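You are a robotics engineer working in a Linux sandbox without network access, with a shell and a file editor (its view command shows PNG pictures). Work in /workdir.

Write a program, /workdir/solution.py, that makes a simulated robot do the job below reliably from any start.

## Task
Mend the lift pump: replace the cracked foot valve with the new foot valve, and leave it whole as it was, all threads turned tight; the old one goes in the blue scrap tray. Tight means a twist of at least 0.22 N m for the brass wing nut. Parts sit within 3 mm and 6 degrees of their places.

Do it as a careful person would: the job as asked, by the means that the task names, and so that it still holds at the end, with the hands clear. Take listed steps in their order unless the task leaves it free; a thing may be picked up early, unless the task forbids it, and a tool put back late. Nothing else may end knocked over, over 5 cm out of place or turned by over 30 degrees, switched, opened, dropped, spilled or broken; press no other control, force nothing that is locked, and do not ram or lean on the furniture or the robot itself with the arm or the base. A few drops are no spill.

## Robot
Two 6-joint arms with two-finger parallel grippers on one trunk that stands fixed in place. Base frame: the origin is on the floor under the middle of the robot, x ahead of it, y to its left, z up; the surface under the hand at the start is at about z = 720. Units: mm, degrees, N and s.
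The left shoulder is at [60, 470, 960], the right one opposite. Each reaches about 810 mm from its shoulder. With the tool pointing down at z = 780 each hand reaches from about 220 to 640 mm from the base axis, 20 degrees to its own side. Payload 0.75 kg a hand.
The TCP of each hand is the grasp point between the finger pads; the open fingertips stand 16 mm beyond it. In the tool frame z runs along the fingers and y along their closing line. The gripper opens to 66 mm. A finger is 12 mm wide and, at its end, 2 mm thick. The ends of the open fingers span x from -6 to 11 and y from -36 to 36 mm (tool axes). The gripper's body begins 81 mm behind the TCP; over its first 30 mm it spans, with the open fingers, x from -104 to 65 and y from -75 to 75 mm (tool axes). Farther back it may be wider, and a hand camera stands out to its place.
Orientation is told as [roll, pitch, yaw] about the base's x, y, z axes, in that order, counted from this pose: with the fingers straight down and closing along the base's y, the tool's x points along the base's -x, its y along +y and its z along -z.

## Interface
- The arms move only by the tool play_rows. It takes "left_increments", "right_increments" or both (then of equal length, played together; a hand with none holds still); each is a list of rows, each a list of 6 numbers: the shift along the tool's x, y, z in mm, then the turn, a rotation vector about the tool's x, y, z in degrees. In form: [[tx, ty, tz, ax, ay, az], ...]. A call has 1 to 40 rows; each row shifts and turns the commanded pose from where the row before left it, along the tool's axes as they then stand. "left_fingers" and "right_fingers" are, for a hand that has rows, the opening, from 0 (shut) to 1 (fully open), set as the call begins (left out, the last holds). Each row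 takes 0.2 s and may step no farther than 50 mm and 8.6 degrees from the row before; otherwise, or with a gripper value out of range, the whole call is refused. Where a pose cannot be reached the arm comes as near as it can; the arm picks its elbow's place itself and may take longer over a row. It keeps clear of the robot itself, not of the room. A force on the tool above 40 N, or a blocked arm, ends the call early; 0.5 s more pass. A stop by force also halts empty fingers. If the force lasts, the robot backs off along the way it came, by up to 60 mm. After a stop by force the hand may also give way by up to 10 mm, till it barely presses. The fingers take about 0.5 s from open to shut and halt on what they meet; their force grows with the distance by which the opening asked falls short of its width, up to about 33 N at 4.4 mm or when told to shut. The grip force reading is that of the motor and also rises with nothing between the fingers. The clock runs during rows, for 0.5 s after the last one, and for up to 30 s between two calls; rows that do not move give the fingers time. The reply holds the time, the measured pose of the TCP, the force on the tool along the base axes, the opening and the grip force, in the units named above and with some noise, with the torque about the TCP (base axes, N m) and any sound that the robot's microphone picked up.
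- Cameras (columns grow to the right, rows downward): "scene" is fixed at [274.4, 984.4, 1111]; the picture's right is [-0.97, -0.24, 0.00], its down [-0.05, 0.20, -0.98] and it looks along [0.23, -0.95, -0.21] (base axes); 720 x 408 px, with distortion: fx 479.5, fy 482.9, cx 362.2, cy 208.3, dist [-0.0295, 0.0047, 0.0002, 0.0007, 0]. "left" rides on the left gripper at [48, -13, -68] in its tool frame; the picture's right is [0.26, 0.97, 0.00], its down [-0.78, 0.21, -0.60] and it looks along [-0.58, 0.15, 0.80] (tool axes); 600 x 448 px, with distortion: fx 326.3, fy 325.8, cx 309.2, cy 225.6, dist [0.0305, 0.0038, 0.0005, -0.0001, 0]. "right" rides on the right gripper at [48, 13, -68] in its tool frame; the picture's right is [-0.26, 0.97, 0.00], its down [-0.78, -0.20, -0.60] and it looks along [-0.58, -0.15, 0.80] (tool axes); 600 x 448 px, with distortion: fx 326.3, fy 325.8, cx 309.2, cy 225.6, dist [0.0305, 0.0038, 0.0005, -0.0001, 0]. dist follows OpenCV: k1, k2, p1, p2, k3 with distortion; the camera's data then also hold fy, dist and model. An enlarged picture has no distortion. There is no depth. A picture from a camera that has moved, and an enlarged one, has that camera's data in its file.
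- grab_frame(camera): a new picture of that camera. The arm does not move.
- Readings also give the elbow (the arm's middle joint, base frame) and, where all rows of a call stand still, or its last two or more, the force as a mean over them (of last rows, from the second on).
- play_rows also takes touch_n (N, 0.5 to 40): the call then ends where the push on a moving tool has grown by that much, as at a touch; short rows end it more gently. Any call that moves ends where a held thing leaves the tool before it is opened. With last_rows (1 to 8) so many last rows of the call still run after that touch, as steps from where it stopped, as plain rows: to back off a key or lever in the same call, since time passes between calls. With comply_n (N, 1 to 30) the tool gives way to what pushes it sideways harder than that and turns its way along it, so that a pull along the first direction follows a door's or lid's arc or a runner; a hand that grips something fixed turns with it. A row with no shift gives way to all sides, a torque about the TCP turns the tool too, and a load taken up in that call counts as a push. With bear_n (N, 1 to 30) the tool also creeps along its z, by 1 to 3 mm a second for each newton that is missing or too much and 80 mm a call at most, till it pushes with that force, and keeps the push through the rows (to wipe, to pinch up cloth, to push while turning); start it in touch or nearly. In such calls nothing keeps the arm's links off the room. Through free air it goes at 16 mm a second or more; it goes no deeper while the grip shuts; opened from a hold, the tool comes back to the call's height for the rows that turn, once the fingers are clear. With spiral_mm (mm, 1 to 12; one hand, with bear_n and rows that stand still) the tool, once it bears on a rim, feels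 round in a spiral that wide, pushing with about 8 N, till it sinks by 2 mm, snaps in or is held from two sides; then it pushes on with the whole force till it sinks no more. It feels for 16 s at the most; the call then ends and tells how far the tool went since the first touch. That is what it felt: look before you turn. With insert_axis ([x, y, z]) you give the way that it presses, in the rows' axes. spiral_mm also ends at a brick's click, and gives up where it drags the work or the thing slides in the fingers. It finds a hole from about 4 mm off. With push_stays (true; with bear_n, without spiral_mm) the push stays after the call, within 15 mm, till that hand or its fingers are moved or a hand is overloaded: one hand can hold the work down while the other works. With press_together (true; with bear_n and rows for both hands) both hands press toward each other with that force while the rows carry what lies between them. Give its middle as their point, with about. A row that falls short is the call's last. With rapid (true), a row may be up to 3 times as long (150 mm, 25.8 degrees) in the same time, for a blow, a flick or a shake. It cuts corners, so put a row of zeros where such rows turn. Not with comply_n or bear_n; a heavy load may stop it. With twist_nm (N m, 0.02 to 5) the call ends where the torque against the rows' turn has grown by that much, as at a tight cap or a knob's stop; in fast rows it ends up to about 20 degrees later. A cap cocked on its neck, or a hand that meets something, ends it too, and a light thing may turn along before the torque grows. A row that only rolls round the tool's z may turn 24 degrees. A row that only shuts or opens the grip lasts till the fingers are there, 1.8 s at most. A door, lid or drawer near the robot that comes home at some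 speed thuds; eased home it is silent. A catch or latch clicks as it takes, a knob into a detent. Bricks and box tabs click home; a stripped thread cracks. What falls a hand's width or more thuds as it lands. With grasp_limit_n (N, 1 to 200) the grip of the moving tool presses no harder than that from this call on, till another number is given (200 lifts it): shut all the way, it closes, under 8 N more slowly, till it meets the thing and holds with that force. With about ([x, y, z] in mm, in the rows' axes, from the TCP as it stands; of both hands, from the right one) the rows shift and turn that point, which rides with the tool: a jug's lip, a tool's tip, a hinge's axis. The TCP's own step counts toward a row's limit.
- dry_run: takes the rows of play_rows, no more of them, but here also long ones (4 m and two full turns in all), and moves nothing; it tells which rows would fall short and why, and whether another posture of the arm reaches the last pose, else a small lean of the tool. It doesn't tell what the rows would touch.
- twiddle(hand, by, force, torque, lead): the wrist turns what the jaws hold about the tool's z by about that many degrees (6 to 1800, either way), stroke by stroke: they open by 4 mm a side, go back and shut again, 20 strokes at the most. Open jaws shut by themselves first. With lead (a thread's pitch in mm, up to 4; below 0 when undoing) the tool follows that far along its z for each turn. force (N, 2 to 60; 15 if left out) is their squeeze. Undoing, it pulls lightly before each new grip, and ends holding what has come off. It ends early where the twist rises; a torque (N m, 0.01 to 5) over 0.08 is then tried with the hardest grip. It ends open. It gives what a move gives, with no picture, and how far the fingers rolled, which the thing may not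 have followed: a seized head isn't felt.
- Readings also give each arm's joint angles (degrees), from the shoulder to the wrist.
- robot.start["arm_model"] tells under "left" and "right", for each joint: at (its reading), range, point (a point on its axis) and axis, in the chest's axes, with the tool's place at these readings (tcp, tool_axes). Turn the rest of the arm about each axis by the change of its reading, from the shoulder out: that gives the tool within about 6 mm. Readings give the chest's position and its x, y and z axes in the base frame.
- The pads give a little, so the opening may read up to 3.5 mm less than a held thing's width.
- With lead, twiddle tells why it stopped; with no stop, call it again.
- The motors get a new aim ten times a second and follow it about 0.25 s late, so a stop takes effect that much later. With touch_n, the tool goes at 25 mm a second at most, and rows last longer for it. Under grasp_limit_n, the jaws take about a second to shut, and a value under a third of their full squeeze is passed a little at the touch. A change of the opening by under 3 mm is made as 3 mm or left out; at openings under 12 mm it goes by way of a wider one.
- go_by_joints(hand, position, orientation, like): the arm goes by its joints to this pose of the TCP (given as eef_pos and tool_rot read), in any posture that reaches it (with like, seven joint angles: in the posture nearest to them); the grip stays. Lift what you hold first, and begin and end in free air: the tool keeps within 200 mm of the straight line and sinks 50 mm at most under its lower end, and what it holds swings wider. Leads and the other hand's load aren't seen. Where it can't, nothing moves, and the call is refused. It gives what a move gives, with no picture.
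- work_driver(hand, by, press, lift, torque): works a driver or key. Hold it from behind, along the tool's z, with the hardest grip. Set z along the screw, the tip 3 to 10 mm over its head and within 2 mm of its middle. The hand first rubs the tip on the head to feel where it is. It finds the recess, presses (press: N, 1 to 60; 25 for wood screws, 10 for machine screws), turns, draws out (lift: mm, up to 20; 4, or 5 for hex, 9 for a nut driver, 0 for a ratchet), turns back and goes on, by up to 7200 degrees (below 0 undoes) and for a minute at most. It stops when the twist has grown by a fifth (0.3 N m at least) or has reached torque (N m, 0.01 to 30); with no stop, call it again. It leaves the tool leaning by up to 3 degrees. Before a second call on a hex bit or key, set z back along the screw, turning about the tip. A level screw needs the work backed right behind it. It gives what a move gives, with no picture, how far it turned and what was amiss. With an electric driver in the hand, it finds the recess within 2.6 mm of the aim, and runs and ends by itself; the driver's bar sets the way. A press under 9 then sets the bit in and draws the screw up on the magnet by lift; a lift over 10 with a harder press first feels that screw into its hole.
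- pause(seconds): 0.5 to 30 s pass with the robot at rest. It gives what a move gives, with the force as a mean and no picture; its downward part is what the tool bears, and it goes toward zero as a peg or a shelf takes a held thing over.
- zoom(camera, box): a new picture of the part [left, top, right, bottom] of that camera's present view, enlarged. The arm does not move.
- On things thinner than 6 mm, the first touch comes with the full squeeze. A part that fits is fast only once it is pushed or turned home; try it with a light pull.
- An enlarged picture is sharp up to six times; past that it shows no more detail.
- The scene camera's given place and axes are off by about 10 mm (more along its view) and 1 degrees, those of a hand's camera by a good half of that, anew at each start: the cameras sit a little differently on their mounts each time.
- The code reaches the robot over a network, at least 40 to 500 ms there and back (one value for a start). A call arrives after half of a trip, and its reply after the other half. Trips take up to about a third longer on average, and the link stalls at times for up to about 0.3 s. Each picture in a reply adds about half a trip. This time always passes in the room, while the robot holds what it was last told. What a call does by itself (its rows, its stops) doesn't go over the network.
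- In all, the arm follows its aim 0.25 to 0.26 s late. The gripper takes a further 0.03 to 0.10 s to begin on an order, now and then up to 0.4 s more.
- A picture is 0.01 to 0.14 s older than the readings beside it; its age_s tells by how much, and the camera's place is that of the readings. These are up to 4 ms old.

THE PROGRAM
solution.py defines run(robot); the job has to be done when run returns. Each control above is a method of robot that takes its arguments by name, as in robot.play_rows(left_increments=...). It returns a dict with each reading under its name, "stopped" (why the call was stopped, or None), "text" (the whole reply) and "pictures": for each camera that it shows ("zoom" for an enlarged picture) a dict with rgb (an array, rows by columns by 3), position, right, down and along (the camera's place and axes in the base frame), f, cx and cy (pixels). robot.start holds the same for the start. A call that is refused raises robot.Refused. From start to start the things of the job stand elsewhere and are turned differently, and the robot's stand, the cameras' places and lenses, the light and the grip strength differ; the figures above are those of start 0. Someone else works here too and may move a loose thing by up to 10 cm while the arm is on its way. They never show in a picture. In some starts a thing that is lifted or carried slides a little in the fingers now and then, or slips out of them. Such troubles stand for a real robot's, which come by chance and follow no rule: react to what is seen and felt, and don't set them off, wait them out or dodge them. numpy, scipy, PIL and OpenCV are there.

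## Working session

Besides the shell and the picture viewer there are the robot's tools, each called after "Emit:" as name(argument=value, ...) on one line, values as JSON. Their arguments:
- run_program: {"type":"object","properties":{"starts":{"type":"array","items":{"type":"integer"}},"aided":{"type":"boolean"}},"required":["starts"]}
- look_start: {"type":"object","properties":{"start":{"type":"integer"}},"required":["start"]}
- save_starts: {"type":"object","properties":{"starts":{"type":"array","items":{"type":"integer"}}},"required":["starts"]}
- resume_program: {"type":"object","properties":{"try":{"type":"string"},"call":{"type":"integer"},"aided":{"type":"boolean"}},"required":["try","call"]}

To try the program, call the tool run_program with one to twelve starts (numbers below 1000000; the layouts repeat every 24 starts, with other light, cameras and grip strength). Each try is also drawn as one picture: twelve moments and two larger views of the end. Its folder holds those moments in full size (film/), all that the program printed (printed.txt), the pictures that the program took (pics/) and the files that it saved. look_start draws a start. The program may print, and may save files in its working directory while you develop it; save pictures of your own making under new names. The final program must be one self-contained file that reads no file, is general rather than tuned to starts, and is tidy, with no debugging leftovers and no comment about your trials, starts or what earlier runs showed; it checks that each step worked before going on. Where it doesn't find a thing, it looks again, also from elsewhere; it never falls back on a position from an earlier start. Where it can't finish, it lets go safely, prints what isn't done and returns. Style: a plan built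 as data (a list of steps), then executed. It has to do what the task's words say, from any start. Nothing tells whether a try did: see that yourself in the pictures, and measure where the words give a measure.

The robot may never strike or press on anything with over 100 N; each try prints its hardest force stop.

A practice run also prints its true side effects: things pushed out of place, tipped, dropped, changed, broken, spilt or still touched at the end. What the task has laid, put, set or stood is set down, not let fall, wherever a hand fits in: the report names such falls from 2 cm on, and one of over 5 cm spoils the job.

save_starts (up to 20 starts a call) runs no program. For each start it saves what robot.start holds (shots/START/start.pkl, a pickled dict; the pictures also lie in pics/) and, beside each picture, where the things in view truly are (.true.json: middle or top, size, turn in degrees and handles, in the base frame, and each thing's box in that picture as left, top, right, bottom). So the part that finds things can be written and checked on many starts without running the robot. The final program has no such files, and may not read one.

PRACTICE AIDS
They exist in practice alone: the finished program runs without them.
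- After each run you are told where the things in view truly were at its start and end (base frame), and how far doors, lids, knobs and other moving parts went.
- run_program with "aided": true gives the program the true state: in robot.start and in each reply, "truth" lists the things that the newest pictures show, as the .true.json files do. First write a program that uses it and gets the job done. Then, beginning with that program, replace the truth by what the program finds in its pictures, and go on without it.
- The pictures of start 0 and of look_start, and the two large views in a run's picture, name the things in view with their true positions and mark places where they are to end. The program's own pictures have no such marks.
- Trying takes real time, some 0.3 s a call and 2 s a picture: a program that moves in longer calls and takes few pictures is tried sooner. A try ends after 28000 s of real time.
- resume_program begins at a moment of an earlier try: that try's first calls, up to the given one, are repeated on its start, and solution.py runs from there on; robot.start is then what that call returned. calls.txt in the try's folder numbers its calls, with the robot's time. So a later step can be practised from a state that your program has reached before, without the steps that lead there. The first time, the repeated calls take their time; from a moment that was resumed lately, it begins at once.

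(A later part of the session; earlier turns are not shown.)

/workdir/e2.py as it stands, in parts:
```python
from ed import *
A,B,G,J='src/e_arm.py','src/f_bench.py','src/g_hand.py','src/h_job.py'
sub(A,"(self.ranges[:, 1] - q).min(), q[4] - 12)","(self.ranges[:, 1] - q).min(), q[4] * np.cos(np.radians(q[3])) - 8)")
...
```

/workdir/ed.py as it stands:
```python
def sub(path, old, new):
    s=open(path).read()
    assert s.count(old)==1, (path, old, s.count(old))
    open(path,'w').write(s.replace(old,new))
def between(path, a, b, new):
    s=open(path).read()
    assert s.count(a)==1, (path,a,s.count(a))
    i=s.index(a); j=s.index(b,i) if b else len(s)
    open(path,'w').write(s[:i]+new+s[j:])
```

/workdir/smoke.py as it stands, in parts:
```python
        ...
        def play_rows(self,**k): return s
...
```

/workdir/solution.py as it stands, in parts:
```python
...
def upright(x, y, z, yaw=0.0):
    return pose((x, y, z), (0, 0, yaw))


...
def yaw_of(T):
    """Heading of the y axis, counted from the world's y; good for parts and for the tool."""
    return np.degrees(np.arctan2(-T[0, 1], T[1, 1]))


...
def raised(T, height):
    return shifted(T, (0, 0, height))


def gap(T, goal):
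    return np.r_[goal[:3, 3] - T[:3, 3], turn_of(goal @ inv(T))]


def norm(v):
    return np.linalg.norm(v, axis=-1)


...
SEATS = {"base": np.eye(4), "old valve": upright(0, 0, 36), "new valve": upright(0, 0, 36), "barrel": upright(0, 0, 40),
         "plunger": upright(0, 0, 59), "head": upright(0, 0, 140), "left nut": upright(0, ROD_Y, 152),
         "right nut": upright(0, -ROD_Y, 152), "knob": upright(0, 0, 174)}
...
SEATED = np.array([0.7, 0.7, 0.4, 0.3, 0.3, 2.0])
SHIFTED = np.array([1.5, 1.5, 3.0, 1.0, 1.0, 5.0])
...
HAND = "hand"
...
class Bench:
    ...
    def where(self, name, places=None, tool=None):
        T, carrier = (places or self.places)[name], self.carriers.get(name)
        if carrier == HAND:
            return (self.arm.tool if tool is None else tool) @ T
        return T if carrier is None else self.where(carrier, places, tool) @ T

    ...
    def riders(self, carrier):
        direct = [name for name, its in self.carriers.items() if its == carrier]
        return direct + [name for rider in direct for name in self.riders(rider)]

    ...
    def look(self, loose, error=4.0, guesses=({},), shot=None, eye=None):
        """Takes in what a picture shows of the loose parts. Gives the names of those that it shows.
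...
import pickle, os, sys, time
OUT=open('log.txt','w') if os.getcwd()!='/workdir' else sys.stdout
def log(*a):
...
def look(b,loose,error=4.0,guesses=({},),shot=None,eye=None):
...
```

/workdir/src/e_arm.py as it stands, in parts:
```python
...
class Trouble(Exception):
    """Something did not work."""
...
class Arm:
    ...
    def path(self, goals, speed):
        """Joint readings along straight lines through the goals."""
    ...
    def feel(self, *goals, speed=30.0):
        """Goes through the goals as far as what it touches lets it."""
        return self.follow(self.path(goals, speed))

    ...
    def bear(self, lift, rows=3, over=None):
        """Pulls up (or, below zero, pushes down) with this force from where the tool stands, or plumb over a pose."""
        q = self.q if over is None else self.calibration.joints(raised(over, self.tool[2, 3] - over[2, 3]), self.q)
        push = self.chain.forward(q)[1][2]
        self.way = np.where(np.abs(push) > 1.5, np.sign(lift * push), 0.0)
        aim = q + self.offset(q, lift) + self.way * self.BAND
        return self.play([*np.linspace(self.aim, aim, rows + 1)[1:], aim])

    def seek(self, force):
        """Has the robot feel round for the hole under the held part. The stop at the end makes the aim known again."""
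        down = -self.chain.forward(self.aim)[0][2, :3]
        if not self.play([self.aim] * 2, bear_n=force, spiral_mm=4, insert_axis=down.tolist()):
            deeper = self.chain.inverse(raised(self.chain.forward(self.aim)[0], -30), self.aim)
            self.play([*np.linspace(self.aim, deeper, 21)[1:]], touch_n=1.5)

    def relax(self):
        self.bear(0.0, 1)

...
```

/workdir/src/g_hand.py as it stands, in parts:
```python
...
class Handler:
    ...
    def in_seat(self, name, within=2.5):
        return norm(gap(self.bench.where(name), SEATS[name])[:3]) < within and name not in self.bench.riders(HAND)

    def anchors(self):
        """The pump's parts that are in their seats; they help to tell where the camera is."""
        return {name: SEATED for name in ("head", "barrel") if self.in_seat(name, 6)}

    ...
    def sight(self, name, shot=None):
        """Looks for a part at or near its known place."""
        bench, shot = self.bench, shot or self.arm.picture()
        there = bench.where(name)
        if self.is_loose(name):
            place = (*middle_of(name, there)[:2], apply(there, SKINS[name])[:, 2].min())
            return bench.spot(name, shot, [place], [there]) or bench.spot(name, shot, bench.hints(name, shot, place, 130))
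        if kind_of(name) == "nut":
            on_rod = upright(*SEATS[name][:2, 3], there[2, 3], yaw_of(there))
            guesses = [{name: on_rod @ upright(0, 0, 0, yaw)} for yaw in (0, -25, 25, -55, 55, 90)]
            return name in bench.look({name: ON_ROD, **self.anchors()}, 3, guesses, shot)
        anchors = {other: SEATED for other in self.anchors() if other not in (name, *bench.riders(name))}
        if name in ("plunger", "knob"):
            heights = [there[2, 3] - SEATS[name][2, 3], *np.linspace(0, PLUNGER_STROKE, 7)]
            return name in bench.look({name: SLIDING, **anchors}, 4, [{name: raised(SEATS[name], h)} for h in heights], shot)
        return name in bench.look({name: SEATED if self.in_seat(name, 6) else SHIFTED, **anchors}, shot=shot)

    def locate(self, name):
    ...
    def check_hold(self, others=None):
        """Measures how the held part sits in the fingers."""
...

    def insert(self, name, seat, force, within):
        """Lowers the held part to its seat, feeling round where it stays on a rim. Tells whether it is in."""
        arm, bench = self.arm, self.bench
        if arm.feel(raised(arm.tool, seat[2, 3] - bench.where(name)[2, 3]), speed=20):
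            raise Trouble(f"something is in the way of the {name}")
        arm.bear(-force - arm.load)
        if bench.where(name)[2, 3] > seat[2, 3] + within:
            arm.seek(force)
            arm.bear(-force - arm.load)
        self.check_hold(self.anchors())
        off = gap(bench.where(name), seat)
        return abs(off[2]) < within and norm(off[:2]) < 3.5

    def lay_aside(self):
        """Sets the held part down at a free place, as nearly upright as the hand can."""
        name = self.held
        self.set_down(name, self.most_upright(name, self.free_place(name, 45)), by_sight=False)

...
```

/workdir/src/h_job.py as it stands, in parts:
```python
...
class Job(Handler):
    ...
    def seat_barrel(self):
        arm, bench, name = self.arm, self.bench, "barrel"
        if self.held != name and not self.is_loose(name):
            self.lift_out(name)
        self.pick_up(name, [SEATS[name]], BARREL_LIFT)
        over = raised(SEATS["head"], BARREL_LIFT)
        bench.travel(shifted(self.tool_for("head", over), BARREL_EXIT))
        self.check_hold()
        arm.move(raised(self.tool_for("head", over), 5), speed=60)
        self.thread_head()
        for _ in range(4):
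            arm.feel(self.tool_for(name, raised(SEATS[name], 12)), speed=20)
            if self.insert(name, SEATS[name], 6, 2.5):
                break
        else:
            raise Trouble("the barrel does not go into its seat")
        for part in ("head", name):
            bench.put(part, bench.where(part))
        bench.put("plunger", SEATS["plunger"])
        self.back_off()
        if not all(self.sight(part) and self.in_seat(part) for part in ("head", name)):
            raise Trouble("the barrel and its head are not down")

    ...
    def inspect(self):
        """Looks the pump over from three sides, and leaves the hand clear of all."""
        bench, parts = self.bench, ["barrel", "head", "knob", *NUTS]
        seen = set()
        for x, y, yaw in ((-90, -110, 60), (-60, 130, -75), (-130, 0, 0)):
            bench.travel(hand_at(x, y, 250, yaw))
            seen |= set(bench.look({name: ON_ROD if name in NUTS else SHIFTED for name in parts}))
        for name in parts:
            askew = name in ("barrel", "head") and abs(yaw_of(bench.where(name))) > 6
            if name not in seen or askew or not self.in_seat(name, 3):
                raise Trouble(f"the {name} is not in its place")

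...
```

```bash
cd /workdir && cp -r src src_035b && cat > /tmp/e.py <<'EOF'
import sys; sys.path.insert(0,'/workdir')
from ed import *
between('src/e_arm.py','    def seek(self, force):','    def relax(self):','')
between('src/g_hand.py','    def insert(self, name, seat, force, within):','    def lay_aside(self):','''    def insert(self, name, seat, force, within):
        """Lowers the held part to its seat and presses on it. Tells whether it is down, to within this height."""
        arm, bench = self.arm, self.bench
        if arm.feel(raised(arm.tool, seat[2, 3] - bench.where(name)[2, 3]), speed=20):
            raise Trouble(f"something is in the way of the {name}")
        arm.bear(-force - arm.load)
        self.check_hold(self.anchors())
        off = gap(seat, bench.where(name))
        return -3 < off[2] < within and norm(off[:2]) < 3.5

''')
sub('src/h_job.py','''            if self.insert(name, SEATS[name], 6, 2.5):
                break''','''            if self.insert(name, SEATS[name], 6, 2.5) and abs(yaw_of(bench.where(name))) < 3:
                break''')
sub('src/g_hand.py','''        return norm(gap(self.bench.where(name), SEATS[name])[:3]) < within and name not in self.bench.riders(HAND)
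''','''        """Whether a part sits within so many mm of its seat, the spout within twice as many degrees."""
        off = gap(self.bench.where(name), SEATS[name])
        return norm(off[:3]) < within and (name != "barrel" or abs(off[5]) < 2 * within) and name not in self.bench.riders(HAND)
''')
sub('src/h_job.py','''            askew = name in ("barrel", "head") and abs(yaw_of(bench.where(name))) > 6
            if name not in seen or askew or not self.in_seat(name, 3):''','''            if name not in seen or not self.in_seat(name, 3):''')
EOF
python /tmp/e.py && cat src/[a-h]_*.py > solution.py && python -m py_compile solution.py && wc solution.py && awk 'length>130' solution.py | wc -l
```

```text
 1963 11578 94937 solution.py
1
```

```bash
cd /workdir && cat > /tmp/e.py <<'EOF'
import sys; sys.path.insert(0,'/workdir')
from ed import *
sub('src/g_hand.py','''        return name in bench.look({name: SEATED if self.in_seat(name, 6) else SHIFTED, **anchors}, shot=shot)
''','''        guesses = [{}] + [{name: there @ upright(0, 0, 0, yaw)} for yaw in (-9, 9) if name == "barrel"]
        return name in bench.look({name: SEATED if self.in_seat(name, 6) else SHIFTED, **anchors}, 4, guesses, shot)
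''')
EOF
python /tmp/e.py && cat src/[a-h]_*.py > solution.py && python -m py_compile solution.py && awk 'length>130' solution.py
```

```text
    return [box((-19, 20), (-76, 76), (-98, -73)), box((-36, 18), (-19, 19), (-130, -86)), box((-40, 22), (-32, 32), (-200, -126)),
```

Emit:
run_program(starts=[52,53,54,56,57,58,59,60,61,62,63,103])

```text
start 52: the program ran to its end; ended at 1432 s after 739 calls; force stops 0; side effects: none; picture: runs/036_start52/film.png
truly, at the start (base frame, mm): new foot valve middle [381.0, 291.0, 732.0], turned -120.0 degrees; pump barrel middle [532.0, 280.0, 810.0], turned -90.0 degrees; pump head middle [555.0, 280.0, 872.0], turned -90.0 degrees; brass wing nut middle [555.0, 332.0, 884.0], turned -90.0 degrees; brass wing nut middle [555.0, 228.0, 884.0], turned -90.0 degrees; red pump knob middle [555.0, 280.0, 913.0], turned -90.0 degrees; blue scrap tray top [480.0, -40.0, 724.0], turned -90.0 degrees; blue scrap tray middle [480.0, -40.0, 734.0], turned -90.0 degrees
truly, at the end (base frame, mm): pump barrel middle [532.0, 279.0, 810.0], turned -89.0 degrees; pump plunger middle [555.0, 280.0, 844.0], turned -89.0 degrees; pump head middle [555.0, 279.0, 872.0], turned -90.0 degrees; brass wing nut middle [555.0, 332.0, 884.0], turned -5.0 degrees; brass wing nut middle [555.0, 228.0, 884.0], turned 23.0 degrees; red pump knob middle [555.0, 280.0, 913.0], turned -96.0 degrees; cracked foot valve middle [484.0, -22.0, 736.0], turned -105.0 degrees; blue scrap tray top [480.0, -40.0, 724.0], turned -90.0 degrees; brass bush middle [375.0, -546.0, 731.0], turned -90.0 degrees; brass bush middle [445.0, -540.0, 731.0], turned -90.0 degrees; pale roller middle [570.0, -547.0, 793.0], turned -90.0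 degrees; brass bush middle [375.0, -614.0, 731.0], turned -90.0 degrees; brass bush middle [445.0, -608.0, 731.0], turned -90.0 degrees; pale roller middle [570.0, -625.0, 793.0], turned -90.0 degrees; brass bush middle [375.0, -682.0, 731.0], turned -90.0 degrees; brass bush middle [445.0, -676.0, 731.0], turned -90.0 degrees
measure the pump
find the new valve
find the tray
pull the knob off
push the plunger down
unscrew the left wing nut
unscrew the right wing nut
lift off the barrel with its head and plunger
lay the cracked valve in the tray
seat the new valve
put the barrel back with its head and plunger
start the left wing nut
run the left wing nut down
start the right wing nut
screw the right wing nut tight
screw the left wing nut tight
try the right wing nut again
put the knob on the plunger
press the knob home
see that the cracked valve lies in the tray
look the pump over
The pump is mended and the cracked valve lies in the tray.

start 53: the program ran to its end; ended at 1200 s after 730 calls; force stops 0; side effects: none; picture: runs/036_start53/film.png
truly, at the start (base frame, mm): new foot valve middle [348.0, 363.0, 732.0], turned -8.0 degrees; pump barrel middle [482.0, 330.0, 810.0], turned -90.0 degrees; pump head middle [505.0, 330.0, 872.0], turned -90.0 degrees; brass wing nut middle [505.0, 382.0, 884.0], turned -90.0 degrees; brass wing nut middle [505.0, 278.0, 884.0], turned -90.0 degrees; red pump knob middle [505.0, 330.0, 913.0], turned -90.0 degrees; blue scrap tray top [430.0, 10.0, 724.0], turned -90.0 degrees; pale roller middle [520.0, -497.0, 793.0], turned -90.0 degrees; brass bush middle [395.0, -490.0, 731.0], turned -90.0 degrees; pale roller middle [520.0, -575.0, 793.0], turned -90.0 degrees; brass bush middle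 [395.0, -558.0, 731.0], turned -90.0 degrees; brass bush middle [325.0, -564.0, 731.0], turned -90.0 degrees; dark king roller middle [520.0, -653.0, 805.0], turned -90.0 degrees; brass bush middle [395.0, -626.0, 731.0], turned -90.0 degrees; roller holder middle [520.0, -575.0, 734.0], turned -90.0 degrees; brass bush middle [325.0, -632.0, 731.0], turned -90.0 degrees
truly, at the end (base frame, mm): pump barrel middle [481.0, 331.0, 810.0], turned -90.0 degrees; pump plunger middle [504.0, 331.0, 844.0], turned -90.0 degrees; pump head middle [505.0, 330.0, 872.0], turned -90.0 degrees; brass wing nut middle [505.0, 382.0, 884.0], turned 29.0 degrees; brass wing nut middle [505.0, 278.0, 884.0], turned 9.0 degrees; red pump knob middle [504.0, 330.0, 913.0], turned -86.0 degrees; pale roller middle [520.0, -497.0, 793.0], turned -90.0 degrees; brass bush middle [395.0, -490.0, 731.0], turned -90.0 degrees; pale roller middle [520.0, -575.0, 793.0], turned -90.0 degrees; brass bush middle [395.0, -558.0, 731.0], turned -90.0 degrees; brass bush middle [325.0, -564.0, 731.0], turned -90.0 degrees; dark king roller middle [520.0, -653.0, 805.0], turned -90.0 degrees; brass bush middle [395.0, -626.0, 731.0], turned -90.0 degrees; roller holder middle [520.0, -575.0, 734.0], turned -90.0 degrees; brass bush middle [325.0, -632.0, 731.0], turned -90.0 degrees; wing nut middle [350.0, -715.0, 733.0], turned -20.0 degrees
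measure the pump
find the new valve
find the tray
pull the knob off
push the plunger down
unscrew the left wing nut
unscrew the right wing nut
lift off the barrel with its head and plunger
lay the cracked valve in the tray
seat the new valve
put the barrel back with its head and plunger
start the left wing nut
run the left wing nut down
start the right wing nut
screw the right wing nut tight
screw the left wing nut tight
try the right wing nut again
put the knob on the plunger
press the knob home
see that the cracked valve lies in the tray
look the pump over
The pump is mended and the cracked valve lies in the tray.

start 54: the program ran to its end; ended at 1128 s after 673 calls; force stops 0; side effects: none; picture: runs/036_start54/film.png
truly, at the start (base frame, mm): new foot valve middle [339.0, 378.0, 732.0], turned 66.0 degrees; pump barrel middle [482.0, 330.0, 810.0], turned -90.0 degrees; pump head middle [505.0, 330.0, 872.0], turned -90.0 degrees; brass wing nut middle [505.0, 382.0, 884.0], turned -90.0 degrees; brass wing nut middle [505.0, 278.0, 884.0], turned -90.0 degrees; red pump knob middle [505.0, 330.0, 913.0], turned -90.0 degrees; blue scrap tray top [430.0, 10.0, 724.0], turned -90.0 degrees; pale roller middle [520.0, -497.0, 793.0], turned -90.0 degrees; brass bush middle [395.0, -490.0, 731.0], turned -90.0 degrees; pale roller middle [520.0, -575.0, 793.0], turned -90.0 degrees; brass bush middle [395.0, -558.0, 731.0], turned -90.0 degrees; brass bush middle [325.0, -564.0, 731.0], turned -90.0 degrees; dark king roller middle [520.0, -653.0, 805.0], turned -90.0 degrees; brass bush middle [395.0, -626.0, 731.0], turned -90.0 degrees; roller holder middle [520.0, -575.0, 734.0], turned -90.0 degrees; brass bush middle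 [325.0, -632.0, 731.0], turned -90.0 degrees
truly, at the end (base frame, mm): pump barrel middle [481.0, 330.0, 810.0], turned -90.0 degrees; pump plunger middle [504.0, 330.0, 844.0], turned -89.0 degrees; pump head middle [505.0, 330.0, 872.0], turned -90.0 degrees; brass wing nut middle [505.0, 382.0, 885.0], turned 60.0 degrees; brass wing nut middle [505.0, 278.0, 884.0], turned -36.0 degrees; red pump knob middle [504.0, 330.0, 913.0], turned -91.0 degrees; cracked foot valve middle [429.0, 11.0, 736.0], turned 179.0 degrees; blue scrap tray top [430.0, 10.0, 724.0], turned -90.0 degrees; pale roller middle [520.0, -497.0, 793.0], turned -90.0 degrees; brass bush middle [395.0, -490.0, 731.0], turned -90.0 degrees; pale roller middle [520.0, -575.0, 793.0], turned -90.0 degrees; brass bush middle [395.0, -558.0, 731.0], turned -90.0 degrees; brass bush middle [325.0, -564.0, 731.0], turned -90.0 degrees; dark king roller middle [520.0, -653.0, 805.0], turned -90.0 degrees; brass bush middle [395.0, -626.0, 731.0], turned -90.0 degrees; roller holder middle [520.0, -575.0, 734.0], turned -90.0 degrees
measure the pump
find the new valve
find the tray
pull the knob off
push the plunger down
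unscrew the left wing nut
unscrew the right wing nut
lift off the barrel with its head and plunger
lay the cracked valve in the tray
seat the new valve
put the barrel back with its head and plunger
start the left wing nut
run the left wing nut down
start the right wing nut
screw the right wing nut tight
screw the left wing nut tight
try the right wing nut again
put the knob on the plunger
press the knob home
see that the cracked valve lies in the tray
look the pump over
The pump is mended and the cracked valve lies in the tray.

start 56: the program ran to its end; ended at 1632 s after 764 calls; force stops 0; side effects: none; picture: runs/036_start56/film.png
truly, at the start (base frame, mm): new foot valve middle [297.0, 396.0, 732.0], turned -133.0 degrees; pump barrel middle [532.0, 280.0, 810.0], turned -90.0 degrees; pump plunger middle [555.0, 280.0, 844.0], turned -90.0 degrees; pump head middle [555.0, 280.0, 872.0], turned -90.0 degrees; brass wing nut middle [555.0, 332.0, 884.0], turned -90.0 degrees; brass wing nut middle [555.0, 228.0, 884.0], turned -90.0 degrees; red pump knob middle [555.0, 280.0, 913.0], turned -90.0 degrees; blue scrap tray top [480.0, -40.0, 724.0], turned -90.0 degrees; blue scrap tray middle [480.0, -40.0, 734.0], turned -90.0 degrees
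truly, at the end (base frame, mm): pump barrel middle [532.0, 279.0, 810.0], turned -91.0 degrees; pump plunger middle [555.0, 279.0, 844.0], turned -90.0 degrees; pump head middle [555.0, 279.0, 872.0], turned -90.0 degrees; brass wing nut middle [555.0, 332.0, 884.0], turned 45.0 degrees; brass wing nut middle [555.0, 228.0, 884.0], turned -38.0 degrees; red pump knob middle [555.0, 279.0, 913.0], turned -106.0 degrees; cracked foot valve middle [484.0, -23.0, 736.0], turned -107.0 degrees; brass bush middle [375.0, -546.0, 731.0], turned -90.0 degrees; brass bush middle [445.0, -540.0, 731.0], turned -90.0 degrees; pale roller middle [570.0, -547.0, 793.0], turned -90.0 degrees; brass bush middle [375.0, -614.0, 731.0], turned -90.0 degrees; brass bush middle [445.0, -608.0, 731.0], turned -90.0 degrees; pale roller middle [570.0, -625.0, 793.0], turned -90.0 degrees; brass bush middle [375.0, -682.0, 731.0], turned -90.0 degrees; brass bush middle [445.0, -676.0, 731.0], turned -90.0 degrees; roller holder middle [570.0, -625.0, 734.0], turned -90.0 degrees
measure the pump
find the new valve
find the tray
pull the knob off
push the plunger down
unscrew the left wing nut
unscrew the right wing nut
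lift off the barrel with its head and plunger
lay the cracked valve in the tray
seat the new valve
put the barrel back with its head and plunger
start the left wing nut
run the left wing nut down
start the right wing nut
screw the right wing nut tight
screw the left wing nut tight
try the right wing nut again
put the knob on the plunger
press the knob home
see that the cracked valve lies in the tray
look the pump over
The pump is mended and the cracked valve lies in the tray.

start 57: the program ran to its end; ended at 1336 s after 686 calls; force stops 0; side effects: none; picture: runs/036_start57/film.png
truly, at the start (base frame, mm): new foot valve middle [301.0, 359.0, 732.0], turned -111.0 degrees; pump barrel middle [432.0, 330.0, 810.0], turned -90.0 degrees; pump head middle [455.0, 330.0, 872.0], turned -90.0 degrees; brass wing nut middle [455.0, 382.0, 884.0], turned -90.0 degrees; brass wing nut middle [455.0, 278.0, 884.0], turned -90.0 degrees; red pump knob middle [455.0, 330.0, 913.0], turned -90.0 degrees; blue scrap tray top [380.0, 10.0, 724.0], turned -90.0 degrees; pale roller middle [470.0, -497.0, 793.0], turned -90.0 degrees; pale roller middle [470.0, -575.0, 793.0], turned -90.0 degrees; brass bush middle [345.0, -490.0, 731.0], turned -90.0 degrees; brass bush middle [345.0, -558.0, 731.0], turned -90.0 degrees; dark king roller middle [470.0, -653.0, 805.0], turned -90.0 degrees; brass bush middle [275.0, -496.0, 731.0], turned -90.0 degrees; roller holder middle [470.0, -575.0, 734.0], turned -90.0 degrees; brass bush middle [275.0, -564.0, 731.0], turned -90.0 degrees; brass bush middle [345.0, -626.0, 731.0], turned -90.0 degrees
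truly, at the end (base frame, mm): pump barrel middle [432.0, 331.0, 810.0], turned -91.0 degrees; pump plunger middle [456.0, 331.0, 845.0], turned -88.0 degrees; pump head middle [455.0, 331.0, 872.0], turned -90.0 degrees; brass wing nut middle [455.0, 382.0, 885.0], turned 68.0 degrees; brass wing nut middle [455.0, 278.0, 884.0], turned -113.0 degrees; red pump knob middle [456.0, 330.0, 913.0], turned -89.0 degrees; cracked foot valve middle [385.0, 8.0, 736.0], turned -167.0 degrees; blue scrap tray top [380.0, 10.0, 724.0], turned -90.0 degrees; pale roller middle [470.0, -497.0, 793.0], turned -90.0 degrees; pale roller middle [470.0, -575.0, 793.0], turned -90.0 degrees; brass bush middle [345.0, -490.0, 731.0], turned -90.0 degrees; brass bush middle [345.0, -558.0, 731.0], turned -90.0 degrees; dark king roller middle [470.0, -653.0, 805.0], turned -90.0 degrees; brass bush middle [275.0, -496.0, 731.0], turned -90.0 degrees; roller holder middle [470.0, -575.0, 734.0], turned -90.0 degrees; brass bush middle [275.0, -564.0, 731.0], turned -90.0 degrees
measure the pump
find the new valve
find the tray
pull the knob off
push the plunger down
unscrew the left wing nut
unscrew the right wing nut
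lift off the barrel with its head and plunger
lay the cracked valve in the tray
seat the new valve
put the barrel back with its head and plunger
start the left wing nut
run the left wing nut down
start the right wing nut
screw the right wing nut tight
screw the left wing nut tight
try the right wing nut again
put the knob on the plunger
press the knob home
see that the cracked valve lies in the tray
look the pump over
The pump is mended and the cracked valve lies in the tray.

start 58: the program ran to its end; ended at 1194 s after 702 calls; force stops 0; side effects: none; picture: runs/036_start58/film.png
truly, at the start (base frame, mm): new foot valve middle [262.0, 393.0, 732.0], turned 23.0 degrees; pump barrel middle [482.0, 330.0, 810.0], turned -90.0 degrees; pump head middle [505.0, 330.0, 872.0], turned -90.0 degrees; brass wing nut middle [505.0, 382.0, 884.0], turned -90.0 degrees; brass wing nut middle [505.0, 278.0, 884.0], turned -90.0 degrees; red pump knob middle [505.0, 330.0, 913.0], turned -90.0 degrees; blue scrap tray top [430.0, 10.0, 724.0], turned -90.0 degrees; pale roller middle [520.0, -497.0, 793.0], turned -90.0 degrees; brass bush middle [395.0, -490.0, 731.0], turned -90.0 degrees; pale roller middle [520.0, -575.0, 793.0], turned -90.0 degrees; brass bush middle [325.0, -496.0, 731.0], turned -90.0 degrees; brass bush middle [395.0, -558.0, 731.0], turned -90.0 degrees; brass bush middle [325.0, -564.0, 731.0], turned -90.0 degrees; dark king roller middle [520.0, -653.0, 805.0], turned -90.0 degrees; brass bush middle [395.0, -626.0, 731.0], turned -90.0 degrees; roller holder middle [520.0, -575.0, 734.0], turned -90.0 degrees
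truly, at the end (base frame, mm): pump barrel middle [482.0, 331.0, 810.0], turned -89.0 degrees; pump plunger middle [505.0, 331.0, 844.0], turned -89.0 degrees; pump head middle [505.0, 331.0, 872.0], turned -90.0 degrees; brass wing nut middle [505.0, 382.0, 884.0], turned 34.0 degrees; brass wing nut middle [505.0, 278.0, 884.0], turned -11.0 degrees; red pump knob middle [505.0, 331.0, 913.0], turned -105.0 degrees; cracked foot valve middle [437.0, 9.0, 736.0], turned -165.0 degrees; blue scrap tray top [430.0, 10.0, 724.0], turned -90.0 degrees; pale roller middle [520.0, -497.0, 793.0], turned -90.0 degrees; brass bush middle [395.0, -490.0, 731.0], turned -90.0 degrees; pale roller middle [520.0, -575.0, 793.0], turned -90.0 degrees; brass bush middle [325.0, -496.0, 731.0], turned -90.0 degrees; brass bush middle [395.0, -558.0, 731.0], turned -90.0 degrees; brass bush middle [325.0, -564.0, 731.0], turned -90.0 degrees; dark king roller middle [520.0, -653.0, 805.0], turned -90.0 degrees; brass bush middle [395.0, -626.0, 731.0], turned -90.0 degrees
measure the pump
find the new valve
find the tray
pull the knob off
push the plunger down
unscrew the left wing nut
unscrew the right wing nut
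lift off the barrel with its head and plunger
lay the cracked valve in the tray
seat the new valve
put the barrel back with its head and plunger
start the left wing nut
run the left wing nut down
start the right wing nut
screw the right wing nut tight
screw the left wing nut tight
try the right wing nut again
put the knob on the plunger
press the knob home
see that the cracked valve lies in the tray
look the pump over
The pump is mended and the cracked valve lies in the tray.

start 59: the program ran to its end; ended at 1196 s after 720 calls; force stops 0; side effects: none; picture: runs/036_start59/film.png
truly, at the start (base frame, mm): new foot valve middle [363.0, 324.0, 732.0], turned 148.0 degrees; pump barrel middle [482.0, 330.0, 810.0], turned -90.0 degrees; pump head middle [505.0, 330.0, 872.0], turned -90.0 degrees; brass wing nut middle [505.0, 382.0, 884.0], turned -90.0 degrees; brass wing nut middle [505.0, 278.0, 884.0], turned -90.0 degrees; red pump knob middle [505.0, 330.0, 913.0], turned -90.0 degrees; blue scrap tray top [430.0, 10.0, 724.0], turned -90.0 degrees; blue scrap tray middle [430.0, 10.0, 734.0], turned -90.0 degrees
truly, at the end (base frame, mm): pump barrel middle [482.0, 331.0, 810.0], turned -91.0 degrees; pump plunger middle [506.0, 331.0, 844.0], turned -90.0 degrees; pump head middle [505.0, 330.0, 872.0], turned -90.0 degrees; brass wing nut middle [505.0, 382.0, 884.0], turned 30.0 degrees; brass wing nut middle [505.0, 278.0, 884.0], turned -9.0 degrees; red pump knob middle [506.0, 331.0, 913.0], turned -107.0 degrees; cracked foot valve middle [434.0, 23.0, 736.0], turned -106.0 degrees; blue scrap tray top [430.0, 10.0, 724.0], turned -90.0 degrees; pale roller middle [520.0, -497.0, 793.0], turned -90.0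 degrees; brass bush middle [395.0, -490.0, 731.0], turned -90.0 degrees; brass bush middle [325.0, -496.0, 731.0], turned -90.0 degrees; pale roller middle [520.0, -575.0, 793.0], turned -90.0 degrees; brass bush middle [395.0, -558.0, 731.0], turned -90.0 degrees; brass bush middle [325.0, -564.0, 731.0], turned -90.0 degrees; brass bush middle [395.0, -626.0, 731.0], turned -90.0 degrees; dark king roller middle [520.0, -653.0, 805.0], turned -90.0 degrees
measure the pump
find the new valve
find the tray
pull the knob off
push the plunger down
unscrew the left wing nut
unscrew the right wing nut
lift off the barrel with its head and plunger
lay the cracked valve in the tray
  a part slipped out of the fingers
seat the new valve
put the barrel back with its head and plunger
start the left wing nut
run the left wing nut down
start the right wing nut
screw the right wing nut tight
screw the left wing nut tight
try the right wing nut again
put the knob on the plunger
press the knob home
see that the cracked valve lies in the tray
look the pump over
The pump is mended and the cracked valve lies in the tray.

start 60: the program ran to its end; ended at 1212 s after 758 calls; force stops 0; side effects: none; picture: runs/036_start60/film.png
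truly, at the start (base frame, mm): new foot valve middle [426.0, 270.0, 732.0], turned -95.0 degrees; pump barrel middle [532.0, 280.0, 810.0], turned -90.0 degrees; pump plunger middle [555.0, 280.0, 844.0], turned -90.0 degrees; pump head middle [555.0, 280.0, 872.0], turned -90.0 degrees; brass wing nut middle [555.0, 332.0, 884.0], turned -90.0 degrees; brass wing nut middle [555.0, 228.0, 884.0], turned -90.0 degrees; red pump knob middle [555.0, 280.0, 913.0], turned -90.0 degrees; blue scrap tray top [480.0, -40.0, 724.0], turned -90.0 degrees; blue scrap tray middle [480.0, -40.0, 734.0], turned -90.0 degrees
truly, at the end (base frame, mm): pump barrel middle [532.0, 280.0, 810.0], turned -89.0 degrees; pump plunger middle [555.0, 281.0, 844.0], turned -90.0 degrees; pump head middle [555.0, 280.0, 872.0], turned -90.0 degrees; brass wing nut middle [555.0, 332.0, 885.0], turned 64.0 degrees; brass wing nut middle [555.0, 228.0, 884.0], turned 72.0 degrees; red pump knob middle [555.0, 281.0, 913.0], turned -97.0 degrees; cracked foot valve middle [484.0, -24.0, 736.0], turned -105.0 degrees; blue scrap tray top [480.0, -40.0, 724.0], turned -90.0 degrees; brass bush middle [375.0, -546.0, 731.0], turned -90.0 degrees; brass bush middle [445.0, -540.0, 731.0], turned -90.0 degrees; pale roller middle [570.0, -547.0, 793.0], turned -90.0 degrees; brass bush middle [375.0, -614.0, 731.0], turned -90.0 degrees; brass bush middle [445.0, -608.0, 731.0], turned -90.0 degrees; pale roller middle [570.0, -625.0, 793.0], turned -90.0 degrees; brass bush middle [375.0, -682.0, 731.0], turned -90.0 degrees; brass bush middle [445.0, -676.0, 731.0], turned -90.0 degrees
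measure the pump
find the new valve
find the tray
pull the knob off
push the plunger down
unscrew the left wing nut
unscrew the right wing nut
  a part slipped out of the fingers
lift off the barrel with its head and plunger
lay the cracked valve in the tray
seat the new valve
put the barrel back with its head and plunger
start the left wing nut
run the left wing nut down
start the right wing nut
screw the right wing nut tight
screw the left wing nut tight
try the right wing nut again
put the knob on the plunger
press the knob home
see that the cracked valve lies in the tray
look the pump over
The pump is mended and the cracked valve lies in the tray.

start 61: the program ran to its end; ended at 1205 s after 703 calls; force stops 0; side effects: none; picture: runs/036_start61/film.png
truly, at the start (base frame, mm): new foot valve middle [328.0, 413.0, 732.0], turned 40.0 degrees; pump barrel middle [432.0, 330.0, 810.0], turned -90.0 degrees; pump head middle [455.0, 330.0, 872.0], turned -90.0 degrees; brass wing nut middle [455.0, 382.0, 884.0], turned -90.0 degrees; brass wing nut middle [455.0, 278.0, 884.0], turned -90.0 degrees; red pump knob middle [455.0, 330.0, 913.0], turned -90.0 degrees; blue scrap tray top [380.0, 10.0, 724.0], turned -90.0 degrees; pale roller middle [470.0, -497.0, 793.0], turned -90.0 degrees; pale roller middle [470.0, -575.0, 793.0], turned -90.0 degrees; brass bush middle [345.0, -490.0, 731.0], turned -90.0 degrees; brass bush middle [345.0, -558.0, 731.0], turned -90.0 degrees; dark king roller middle [470.0, -653.0, 805.0], turned -90.0 degrees; brass bush middle [275.0, -496.0, 731.0], turned -90.0 degrees; roller holder middle [470.0, -575.0, 734.0], turned -90.0 degrees; brass bush middle [275.0, -564.0, 731.0], turned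 -90.0 degrees; brass bush middle [345.0, -626.0, 731.0], turned -90.0 degrees
truly, at the end (base frame, mm): pump barrel middle [431.0, 330.0, 810.0], turned -90.0 degrees; pump plunger middle [454.0, 330.0, 844.0], turned -91.0 degrees; pump head middle [455.0, 330.0, 872.0], turned -90.0 degrees; brass wing nut middle [455.0, 382.0, 884.0], turned 31.0 degrees; brass wing nut middle [455.0, 278.0, 884.0], turned -23.0 degrees; red pump knob middle [455.0, 329.0, 913.0], turned -83.0 degrees; cracked foot valve middle [383.0, 11.0, 736.0], turned -166.0 degrees; blue scrap tray top [380.0, 10.0, 724.0], turned -90.0 degrees; pale roller middle [470.0, -497.0, 793.0], turned -90.0 degrees; pale roller middle [470.0, -575.0, 793.0], turned -90.0 degrees; brass bush middle [345.0, -490.0, 731.0], turned -90.0 degrees; brass bush middle [345.0, -558.0, 731.0], turned -90.0 degrees; dark king roller middle [470.0, -653.0, 805.0], turned -90.0 degrees; brass bush middle [275.0, -496.0, 731.0], turned -90.0 degrees; roller holder middle [470.0, -575.0, 734.0], turned -90.0 degrees; brass bush middle [275.0, -564.0, 731.0], turned -90.0 degrees
measure the pump
find the new valve
find the tray
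pull the knob off
push the plunger down
unscrew the left wing nut
unscrew the right wing nut
lift off the barrel with its head and plunger
lay the cracked valve in the tray
seat the new valve
put the barrel back with its head and plunger
start the left wing nut
run the left wing nut down
start the right wing nut
screw the right wing nut tight
screw the left wing nut tight
try the right wing nut again
put the knob on the plunger
press the knob home
see that the cracked valve lies in the tray
look the pump over
The pump is mended and the cracked valve lies in the tray.

start 62: the program ran to its end; ended at 1170 s after 704 calls; force stops 0; side effects: none; picture: runs/036_start62/film.png
truly, at the start (base frame, mm): new foot valve middle [335.0, 260.0, 732.0], turned 5.0 degrees; pump barrel middle [432.0, 280.0, 810.0], turned -90.0 degrees; pump plunger middle [455.0, 280.0, 844.0], turned -90.0 degrees; pump head middle [455.0, 280.0, 872.0], turned -90.0 degrees; brass wing nut middle [455.0, 332.0, 884.0], turned -90.0 degrees; brass wing nut middle [455.0, 228.0, 884.0], turned -90.0 degrees; red pump knob middle [455.0, 280.0, 913.0], turned -90.0 degrees; blue scrap tray top [380.0, -40.0, 724.0], turned -90.0 degrees; pale roller middle [470.0, -547.0, 793.0], turned -90.0 degrees; pale roller middle [470.0, -625.0, 793.0], turned -90.0 degrees; brass bush middle [345.0, -540.0, 731.0], turned -90.0 degrees; brass bush middle [345.0, -608.0, 731.0], turned -90.0 degrees; roller holder middle [470.0, -625.0, 734.0], turned -90.0 degrees; dark king roller middle [470.0, -703.0, 805.0], turned -90.0 degrees; brass bush middle [345.0, -676.0, 731.0], turned -90.0 degrees; brass bush middle [275.0, -682.0, 731.0], turned -90.0 degrees
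truly, at the end (base frame, mm): pump barrel middle [433.0, 280.0, 810.0], turned -91.0 degrees; pump plunger middle [456.0, 280.0, 844.0], turned -92.0 degrees; pump head middle [456.0, 280.0, 872.0], turned -90.0 degrees; brass wing nut middle [455.0, 332.0, 884.0], turned 41.0 degrees; brass wing nut middle [455.0, 228.0, 884.0], turned -37.0 degrees; red pump knob middle [456.0, 280.0, 913.0], turned -90.0 degrees; cracked foot valve middle [382.0, -23.0, 736.0], turned 179.0 degrees; blue scrap tray top [380.0, -40.0, 724.0], turned -90.0 degrees; pale roller middle [470.0, -547.0, 793.0], turned -90.0 degrees; pale roller middle [470.0, -625.0, 793.0], turned -90.0 degrees; brass bush middle [345.0, -540.0, 731.0], turned -90.0 degrees; brass bush middle [345.0, -608.0, 731.0], turned -90.0 degrees; roller holder middle [470.0, -625.0, 734.0], turned -90.0 degrees; dark king roller middle [470.0, -703.0, 805.0], turned -90.0 degrees; brass bush middle [345.0, -676.0, 731.0], turned -90.0 degrees; leaflet middle [673.0, 274.0, 853.0], turned -79.0 degrees
measure the pump
find the new valve
find the tray
pull the knob off
push the plunger down
unscrew the left wing nut
unscrew the right wing nut
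lift off the barrel with its head and plunger
lay the cracked valve in the tray
seat the new valve
put the barrel back with its head and plunger
start the left wing nut
run the left wing nut down
start the right wing nut
screw the right wing nut tight
screw the left wing nut tight
try the right wing nut again
put the knob on the plunger
press the knob home
see that the cracked valve lies in the tray
look the pump over
The pump is mended and the cracked valve lies in the tray.

start 63: the program ran to its end; ended at 1292 s after 791 calls; force stops 0; side effects: none; picture: runs/036_start63/film.png
truly, at the start (base frame, mm): new foot valve middle [353.0, 268.0, 732.0], turned 154.0 degrees; pump barrel middle [532.0, 280.0, 810.0], turned -90.0 degrees; pump plunger middle [555.0, 280.0, 844.0], turned -90.0 degrees; pump head middle [555.0, 280.0, 872.0], turned -90.0 degrees; brass wing nut middle [555.0, 332.0, 884.0], turned -90.0 degrees; brass wing nut middle [555.0, 228.0, 884.0], turned -90.0 degrees; red pump knob middle [555.0, 280.0, 913.0], turned -90.0 degrees; blue scrap tray top [480.0, -40.0, 724.0], turned -90.0 degrees; blue scrap tray middle [480.0, -40.0, 734.0], turned -90.0 degrees
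truly, at the end (base frame, mm): pump barrel middle [532.0, 279.0, 810.0], turned -91.0 degrees; pump plunger middle [554.0, 279.0, 844.0], turned -89.0 degrees; pump head middle [555.0, 279.0, 872.0], turned -90.0 degrees; brass wing nut middle [555.0, 332.0, 885.0], turned 57.0 degrees; brass wing nut middle [555.0, 228.0, 884.0], turned -39.0 degrees; red pump knob middle [554.0, 279.0, 913.0], turned -106.0 degrees; cracked foot valve middle [486.0, -50.0, 736.0], turned -14.0 degrees; blue scrap tray top [480.0, -40.0, 724.0], turned -90.0 degrees; brass bush middle [375.0, -546.0, 731.0], turned -90.0 degrees; brass bush middle [445.0, -540.0, 731.0], turned -90.0 degrees; pale roller middle [570.0, -547.0, 793.0], turned -90.0 degrees; brass bush middle [375.0, -614.0, 731.0], turned -90.0 degrees; brass bush middle [445.0, -608.0, 731.0], turned -90.0 degrees; pale roller middle [570.0, -625.0, 793.0], turned -90.0 degrees; leaflet middle [743.0, 327.0, 853.0], turned -76.0 degrees; brass bush middle [375.0, -682.0, 731.0], turned -90.0 degrees
measure the pump
find the new valve
find the tray
pull the knob off
push the plunger down
unscrew the left wing nut
unscrew the right wing nut
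lift off the barrel with its head and plunger
lay the cracked valve in the tray
seat the new valve
put the barrel back with its head and plunger
start the left wing nut
run the left wing nut down
start the right wing nut
screw the right wing nut tight
screw the left wing nut tight
try the right wing nut again
put the knob on the plunger
press the knob home
see that the cracked valve lies in the tray
look the pump over
The pump is mended and the cracked valve lies in the tray.

start 103: the program ran to its end; ended at 527 s after 247 calls; force stops 13, the hardest at 40 N; side effects: lift nut0 is still touched; picture: runs/036_start103/film.png
truly, at the start (base frame, mm): new foot valve middle [416.0, -46.0, 732.0], turned 129.0 degrees; pump barrel middle [539.0, -143.0, 810.0], turned -135.0 degrees; pump head middle [555.0, -159.0, 872.0], turned -135.0 degrees; brass wing nut middle [592.0, -122.0, 884.0], turned -135.0 degrees; brass wing nut middle [518.0, -196.0, 884.0], turned -135.0 degrees; red pump knob middle [555.0, -159.0, 913.0], turned -135.0 degrees; blue scrap tray top [276.0, -332.0, 724.0], turned -135.0 degrees; blue scrap tray middle [276.0, -332.0, 734.0], turned -135.0 degrees
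truly, at the end (base frame, mm): new foot valve middle [416.0, -46.0, 732.0], turned 129.0 degrees; pump barrel middle [539.0, -142.0, 810.0], turned -136.0 degrees; pump head middle [555.0, -160.0, 872.0], turned -135.0 degrees; brass wing nut middle [592.0, -122.0, 891.0], turned 177.0 degrees; brass wing nut middle [518.0, -196.0, 884.0], turned -135.0 degrees; red pump knob middle [380.0, -147.0, 738.0], turned -120.0 degrees; blue scrap tray top [276.0, -332.0, 724.0], turned -135.0 degrees; leaflet middle [793.0, -250.0, 853.0], turned -136.0 degrees; blue scrap tray middle [276.0, -332.0, 734.0], turned -135.0 degrees
 row 5 (right hand): the force on the tool passed its limit at 40 N (the readings are from after the stop); the commanded pose is now the measured one
  the arm was stopped: stopped in row 5 (right hand): the force on the tool passed its limit at 40 N (the readings are from after the stop); the commanded pose is now the measured one
  the arm was stopped: stopped in row 6 (right hand): the force on the tool passed its limit at 40 N (the readings are from after the stop); the commanded pose is now the measured one
  the arm was stopped: stopped in row 5 (right hand): the force on the tool passed its limit at 40 N (the readings are from after the stop); the commanded pose is now the measured one
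  the arm was stopped: stopped in row 5 (right hand): the force on the tool passed its limit at 40 N (the readings are from after the stop); the commanded pose is now the measured one
  the arm was stopped: stopped in row 4 (right hand): the force on the tool passed its limit at 40 N (the readings are from after the stop); the commanded pose is now the measured one
  the arm was stopped: stopped in row 5 (right hand): the force on the tool passed its limit at 40 N (the readings are from after the stop); the commanded pose is now the measured one
  the arm was stopped: stopped in row 6 (right hand): the force on the tool passed its limit at 40 N (the readings are from after the stop); the commanded pose is now the measured one
  the arm was stopped: stopped in row 5 (right hand): the force on the tool passed its limit at 40 N (the readings are from after the stop); the commanded pose is now the measured one
  the arm was stopped: stopped in row 5 (right hand): the force on the tool passed its limit at 40 N (the readings are from after the stop); the commanded pose is now the measured one
Stopped: the arm was stopped: stopped in row 5 (right hand): the force on the tool passed its limit at 40 N (the readings are from after the stop); the commanded pose is now the measured one. Not done: unscrew the left wing nut; unscrew the right wing nut; lift off the barrel with its head and plunger; lay the cracked valve in the tray; seat the new valve; put the barrel back with its head and plunger; start the left wing nut; run the left wing nut down; start the right wing nut; screw the right wing nut tight; screw the left wing nut tight; try the right wing nut again; put the knob on the plunger; press the knob home; see that the cracked valve lies in the tray; look the pump over.
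```

```bash
cd /workdir
cp -r src src_036; head -20 runs/036_start103/printed.txt | cut -c1-200; tail -75 runs/036_start103/calls.txt | cut -c1-220; ls runs/036_start103/pics | tail
```

```text
measure the pump
find the new valve
find the tray
pull the knob off
push the plunger down
unscrew the left wing nut
  the arm was stopped: stopped in row 4 (right hand): the force on the tool passed its limit at 40 N (the readings are from after the stop); the commanded pose is now the measured one
  the arm was stopped: stopped in row 5 (right hand): the force on the tool passed its limit at 40 N (the readings are from after the stop); the commanded pose is now the measured one
  the arm was stopped: stopped in row 5 (right hand): the force on the tool passed its limit at 40 N (the readings are from after the stop); the commanded pose is now the measured one
  the arm was stopped: stopped in row 5 (right hand): the force on the tool passed its limit at 40 N (the readings are from after the stop); the commanded pose is now the measured one
  the arm was stopped: stopped in row 6 (right hand): the force on the tool passed its limit at 40 N (the readings are from after the stop); the commanded pose is now the measured one
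  the arm was stopped: stopped in row 5 (right hand): the force on the tool passed its limit at 40 N (the readings are from after the stop); the commanded pose is now the measured one
  the arm was stopped: stopped in row 5 (right hand): the force on the tool passed its limit at 40 N (the readings are from after the stop); the commanded pose is now the measured one
  the arm was stopped: stopped in row 4 (right hand): the force on the tool passed its limit at 40 N (the readings are from after the stop); the commanded pose is now the measured one
  the arm was stopped: stopped in row 5 (right hand): the force on the tool passed its limit at 40 N (the readings are from after the stop); the commanded pose is now the measured one
  the arm was stopped: stopped in row 6 (right hand): the force on the tool passed its limit at 40 N (the readings are from after the stop); the commanded pose is now the measured one
  the arm was stopped: stopped in row 5 (right hand): the force on the tool passed its limit at 40 N (the readings are from after the stop); the commanded pose is now the measured one
  the arm was stopped: stopped in row 5 (right hand): the force on the tool passed its limit at 40 N (the readings are from after the stop); the commanded pose is now the measured one
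Stopped: the arm was stopped: stopped in row 5 (right hand): the force on the tool passed its limit at 40 N (the readings are from after the stop); the commanded pose is now the measured one. Not done
173 370.5 s play_rows
174 373.3 s play_rows
175 373.6 s grab_frame
176 375.8 s play_rows
177 376.9 s play_rows
178 378.1 s play_rows
179 379.3 s play_rows
180 380.8 s play_rows
181 382.0 s play_rows
182 384.7 s play_rows
183 386.0 s play_rows
184 388.4 s play_rows
185 390.2 s play_rows
186 391.8 s play_rows
187 399.6 s play_rows
188 399.9 s grab_frame
189 402.7 s play_rows
190 403.0 s grab_frame
191 406.1 s play_rows
192 408.8 s play_rows
193 411.6 s play_rows
194 411.9 s grab_frame
195 415.1 s play_rows
196 417.9 s play_rows
197 420.6 s play_rows
198 422.4 s play_rows
199 423.8 s play_rows
200 425.4 s play_rows
201 426.5 s play_rows
202 429.3 s play_rows
203 430.4 s play_rows
204 432.8 s play_rows
205 434.6 s play_rows
206 442.7 s play_rows
207 442.9 s grab_frame
208 445.9 s play_rows
209 446.2 s grab_frame
210 449.3 s play_rows
211 452.0 s play_rows
212 454.8 s play_rows
213 455.2 s grab_frame
214 458.5 s play_rows
215 461.3 s play_rows
216 464.0 s play_rows
217 465.8 s play_rows
218 467.3 s play_rows
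219 468.5 s play_rows
220 471.1 s play_rows
221 472.3 s play_rows
222 473.8 s play_rows
223 475.4 s play_rows
224 475.7 s grab_frame
225 476.3 s grab_frame
226 480.9 s play_rows
227 482.7 s play_rows
228 484.6 s play_rows
229 486.3 s play_rows
230 489.1 s play_rows
231 490.8 s play_rows
232 492.6 s play_rows
233 494.4 s play_rows
234 497.5 s play_rows
235 499.3 s play_rows
236 501.2 s play_rows
237 504.0 s play_rows
238 505.8 s play_rows
239 508.3 s play_rows
240 510.1 s play_rows
241 512.7 s play_rows
242 514.5 s play_rows
243 517.5 s play_rows
244 519.2 s play_rows
245 522.0 s play_rows
246 523.8 s play_rows
247 526.6 s play_rows
244_right.json
244_right.png
246_right.json
246_right.png
251_right.json
251_right.png
263_right.json
263_right.png
264_right.json
264_right.png
```

View /workdir/runs/036_start103/film.png

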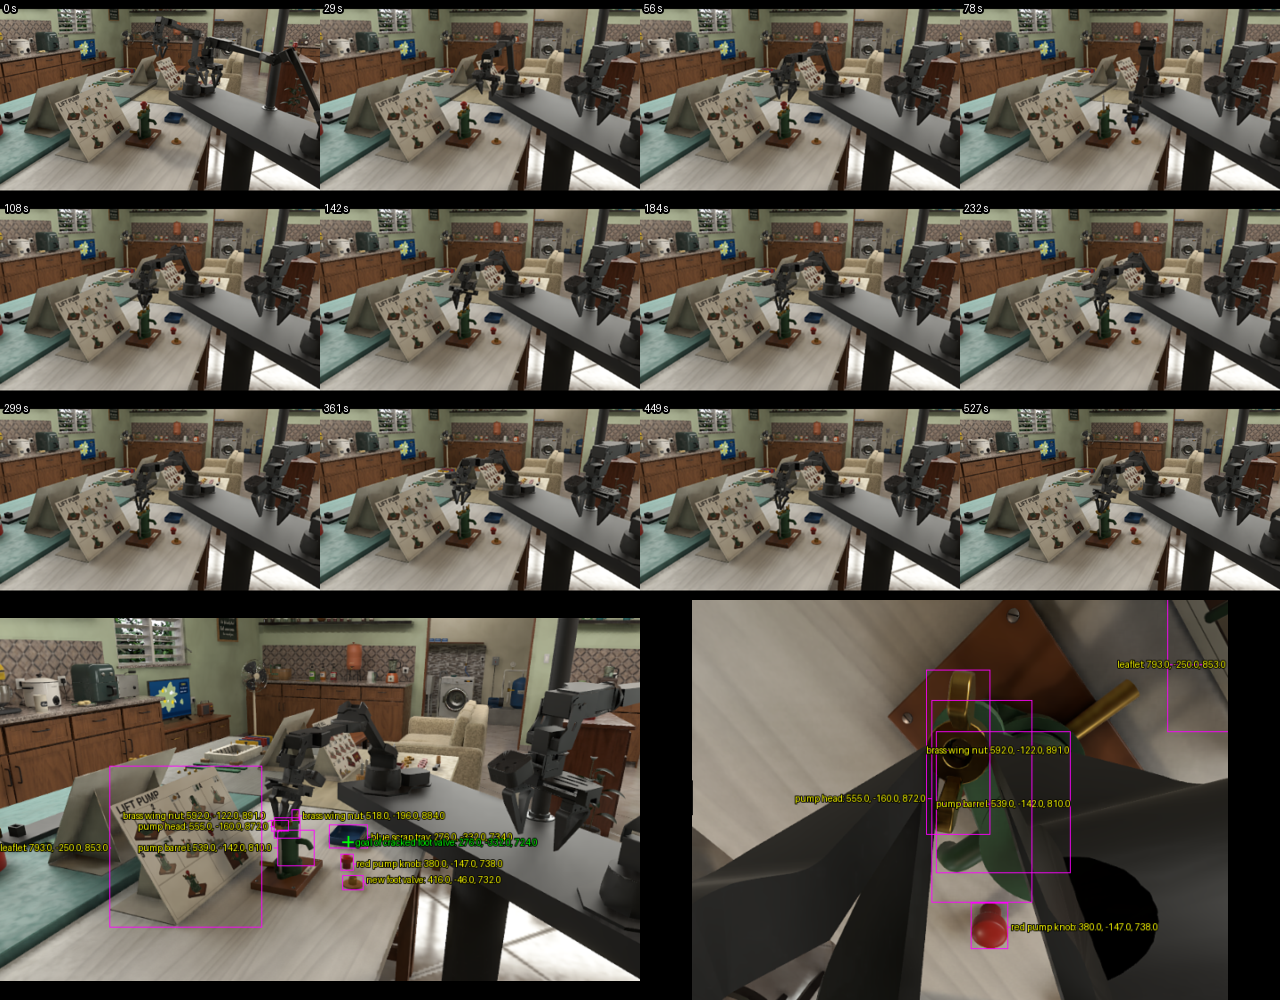

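```bash
cd /workdir && cat > solution.py <<'EOF'
import numpy as np, cv2
def show(r):
    print({k[6:]:v for k,v in r.items() if k.startswith('right_') and 'elbow' not in k}, r.get('stopped'))
def run(robot):
    show(robot.start)
    r=robot.grab_frame(camera='right');cv2.imwrite('a.png',r['pictures']['right']['rgb'][...,::-1])
    r=robot.zoom(camera='scene',box=[260,180,383,250]);cv2.imwrite('b.png',r['pictures']['zoom']['rgb'][...,::-1])
    r=robot.play_rows(right_increments=[[0]*6]*3);show(r)
    r=robot.play_rows(right_increments=[[0]*6]*3,right_fingers=34/66);show(r);print(r['text'])
    r=robot.grab_frame(camera='right');cv2.imwrite('c.png',r['pictures']['right']['rgb'][...,::-1])
EOF
```

```text
(no output)
```

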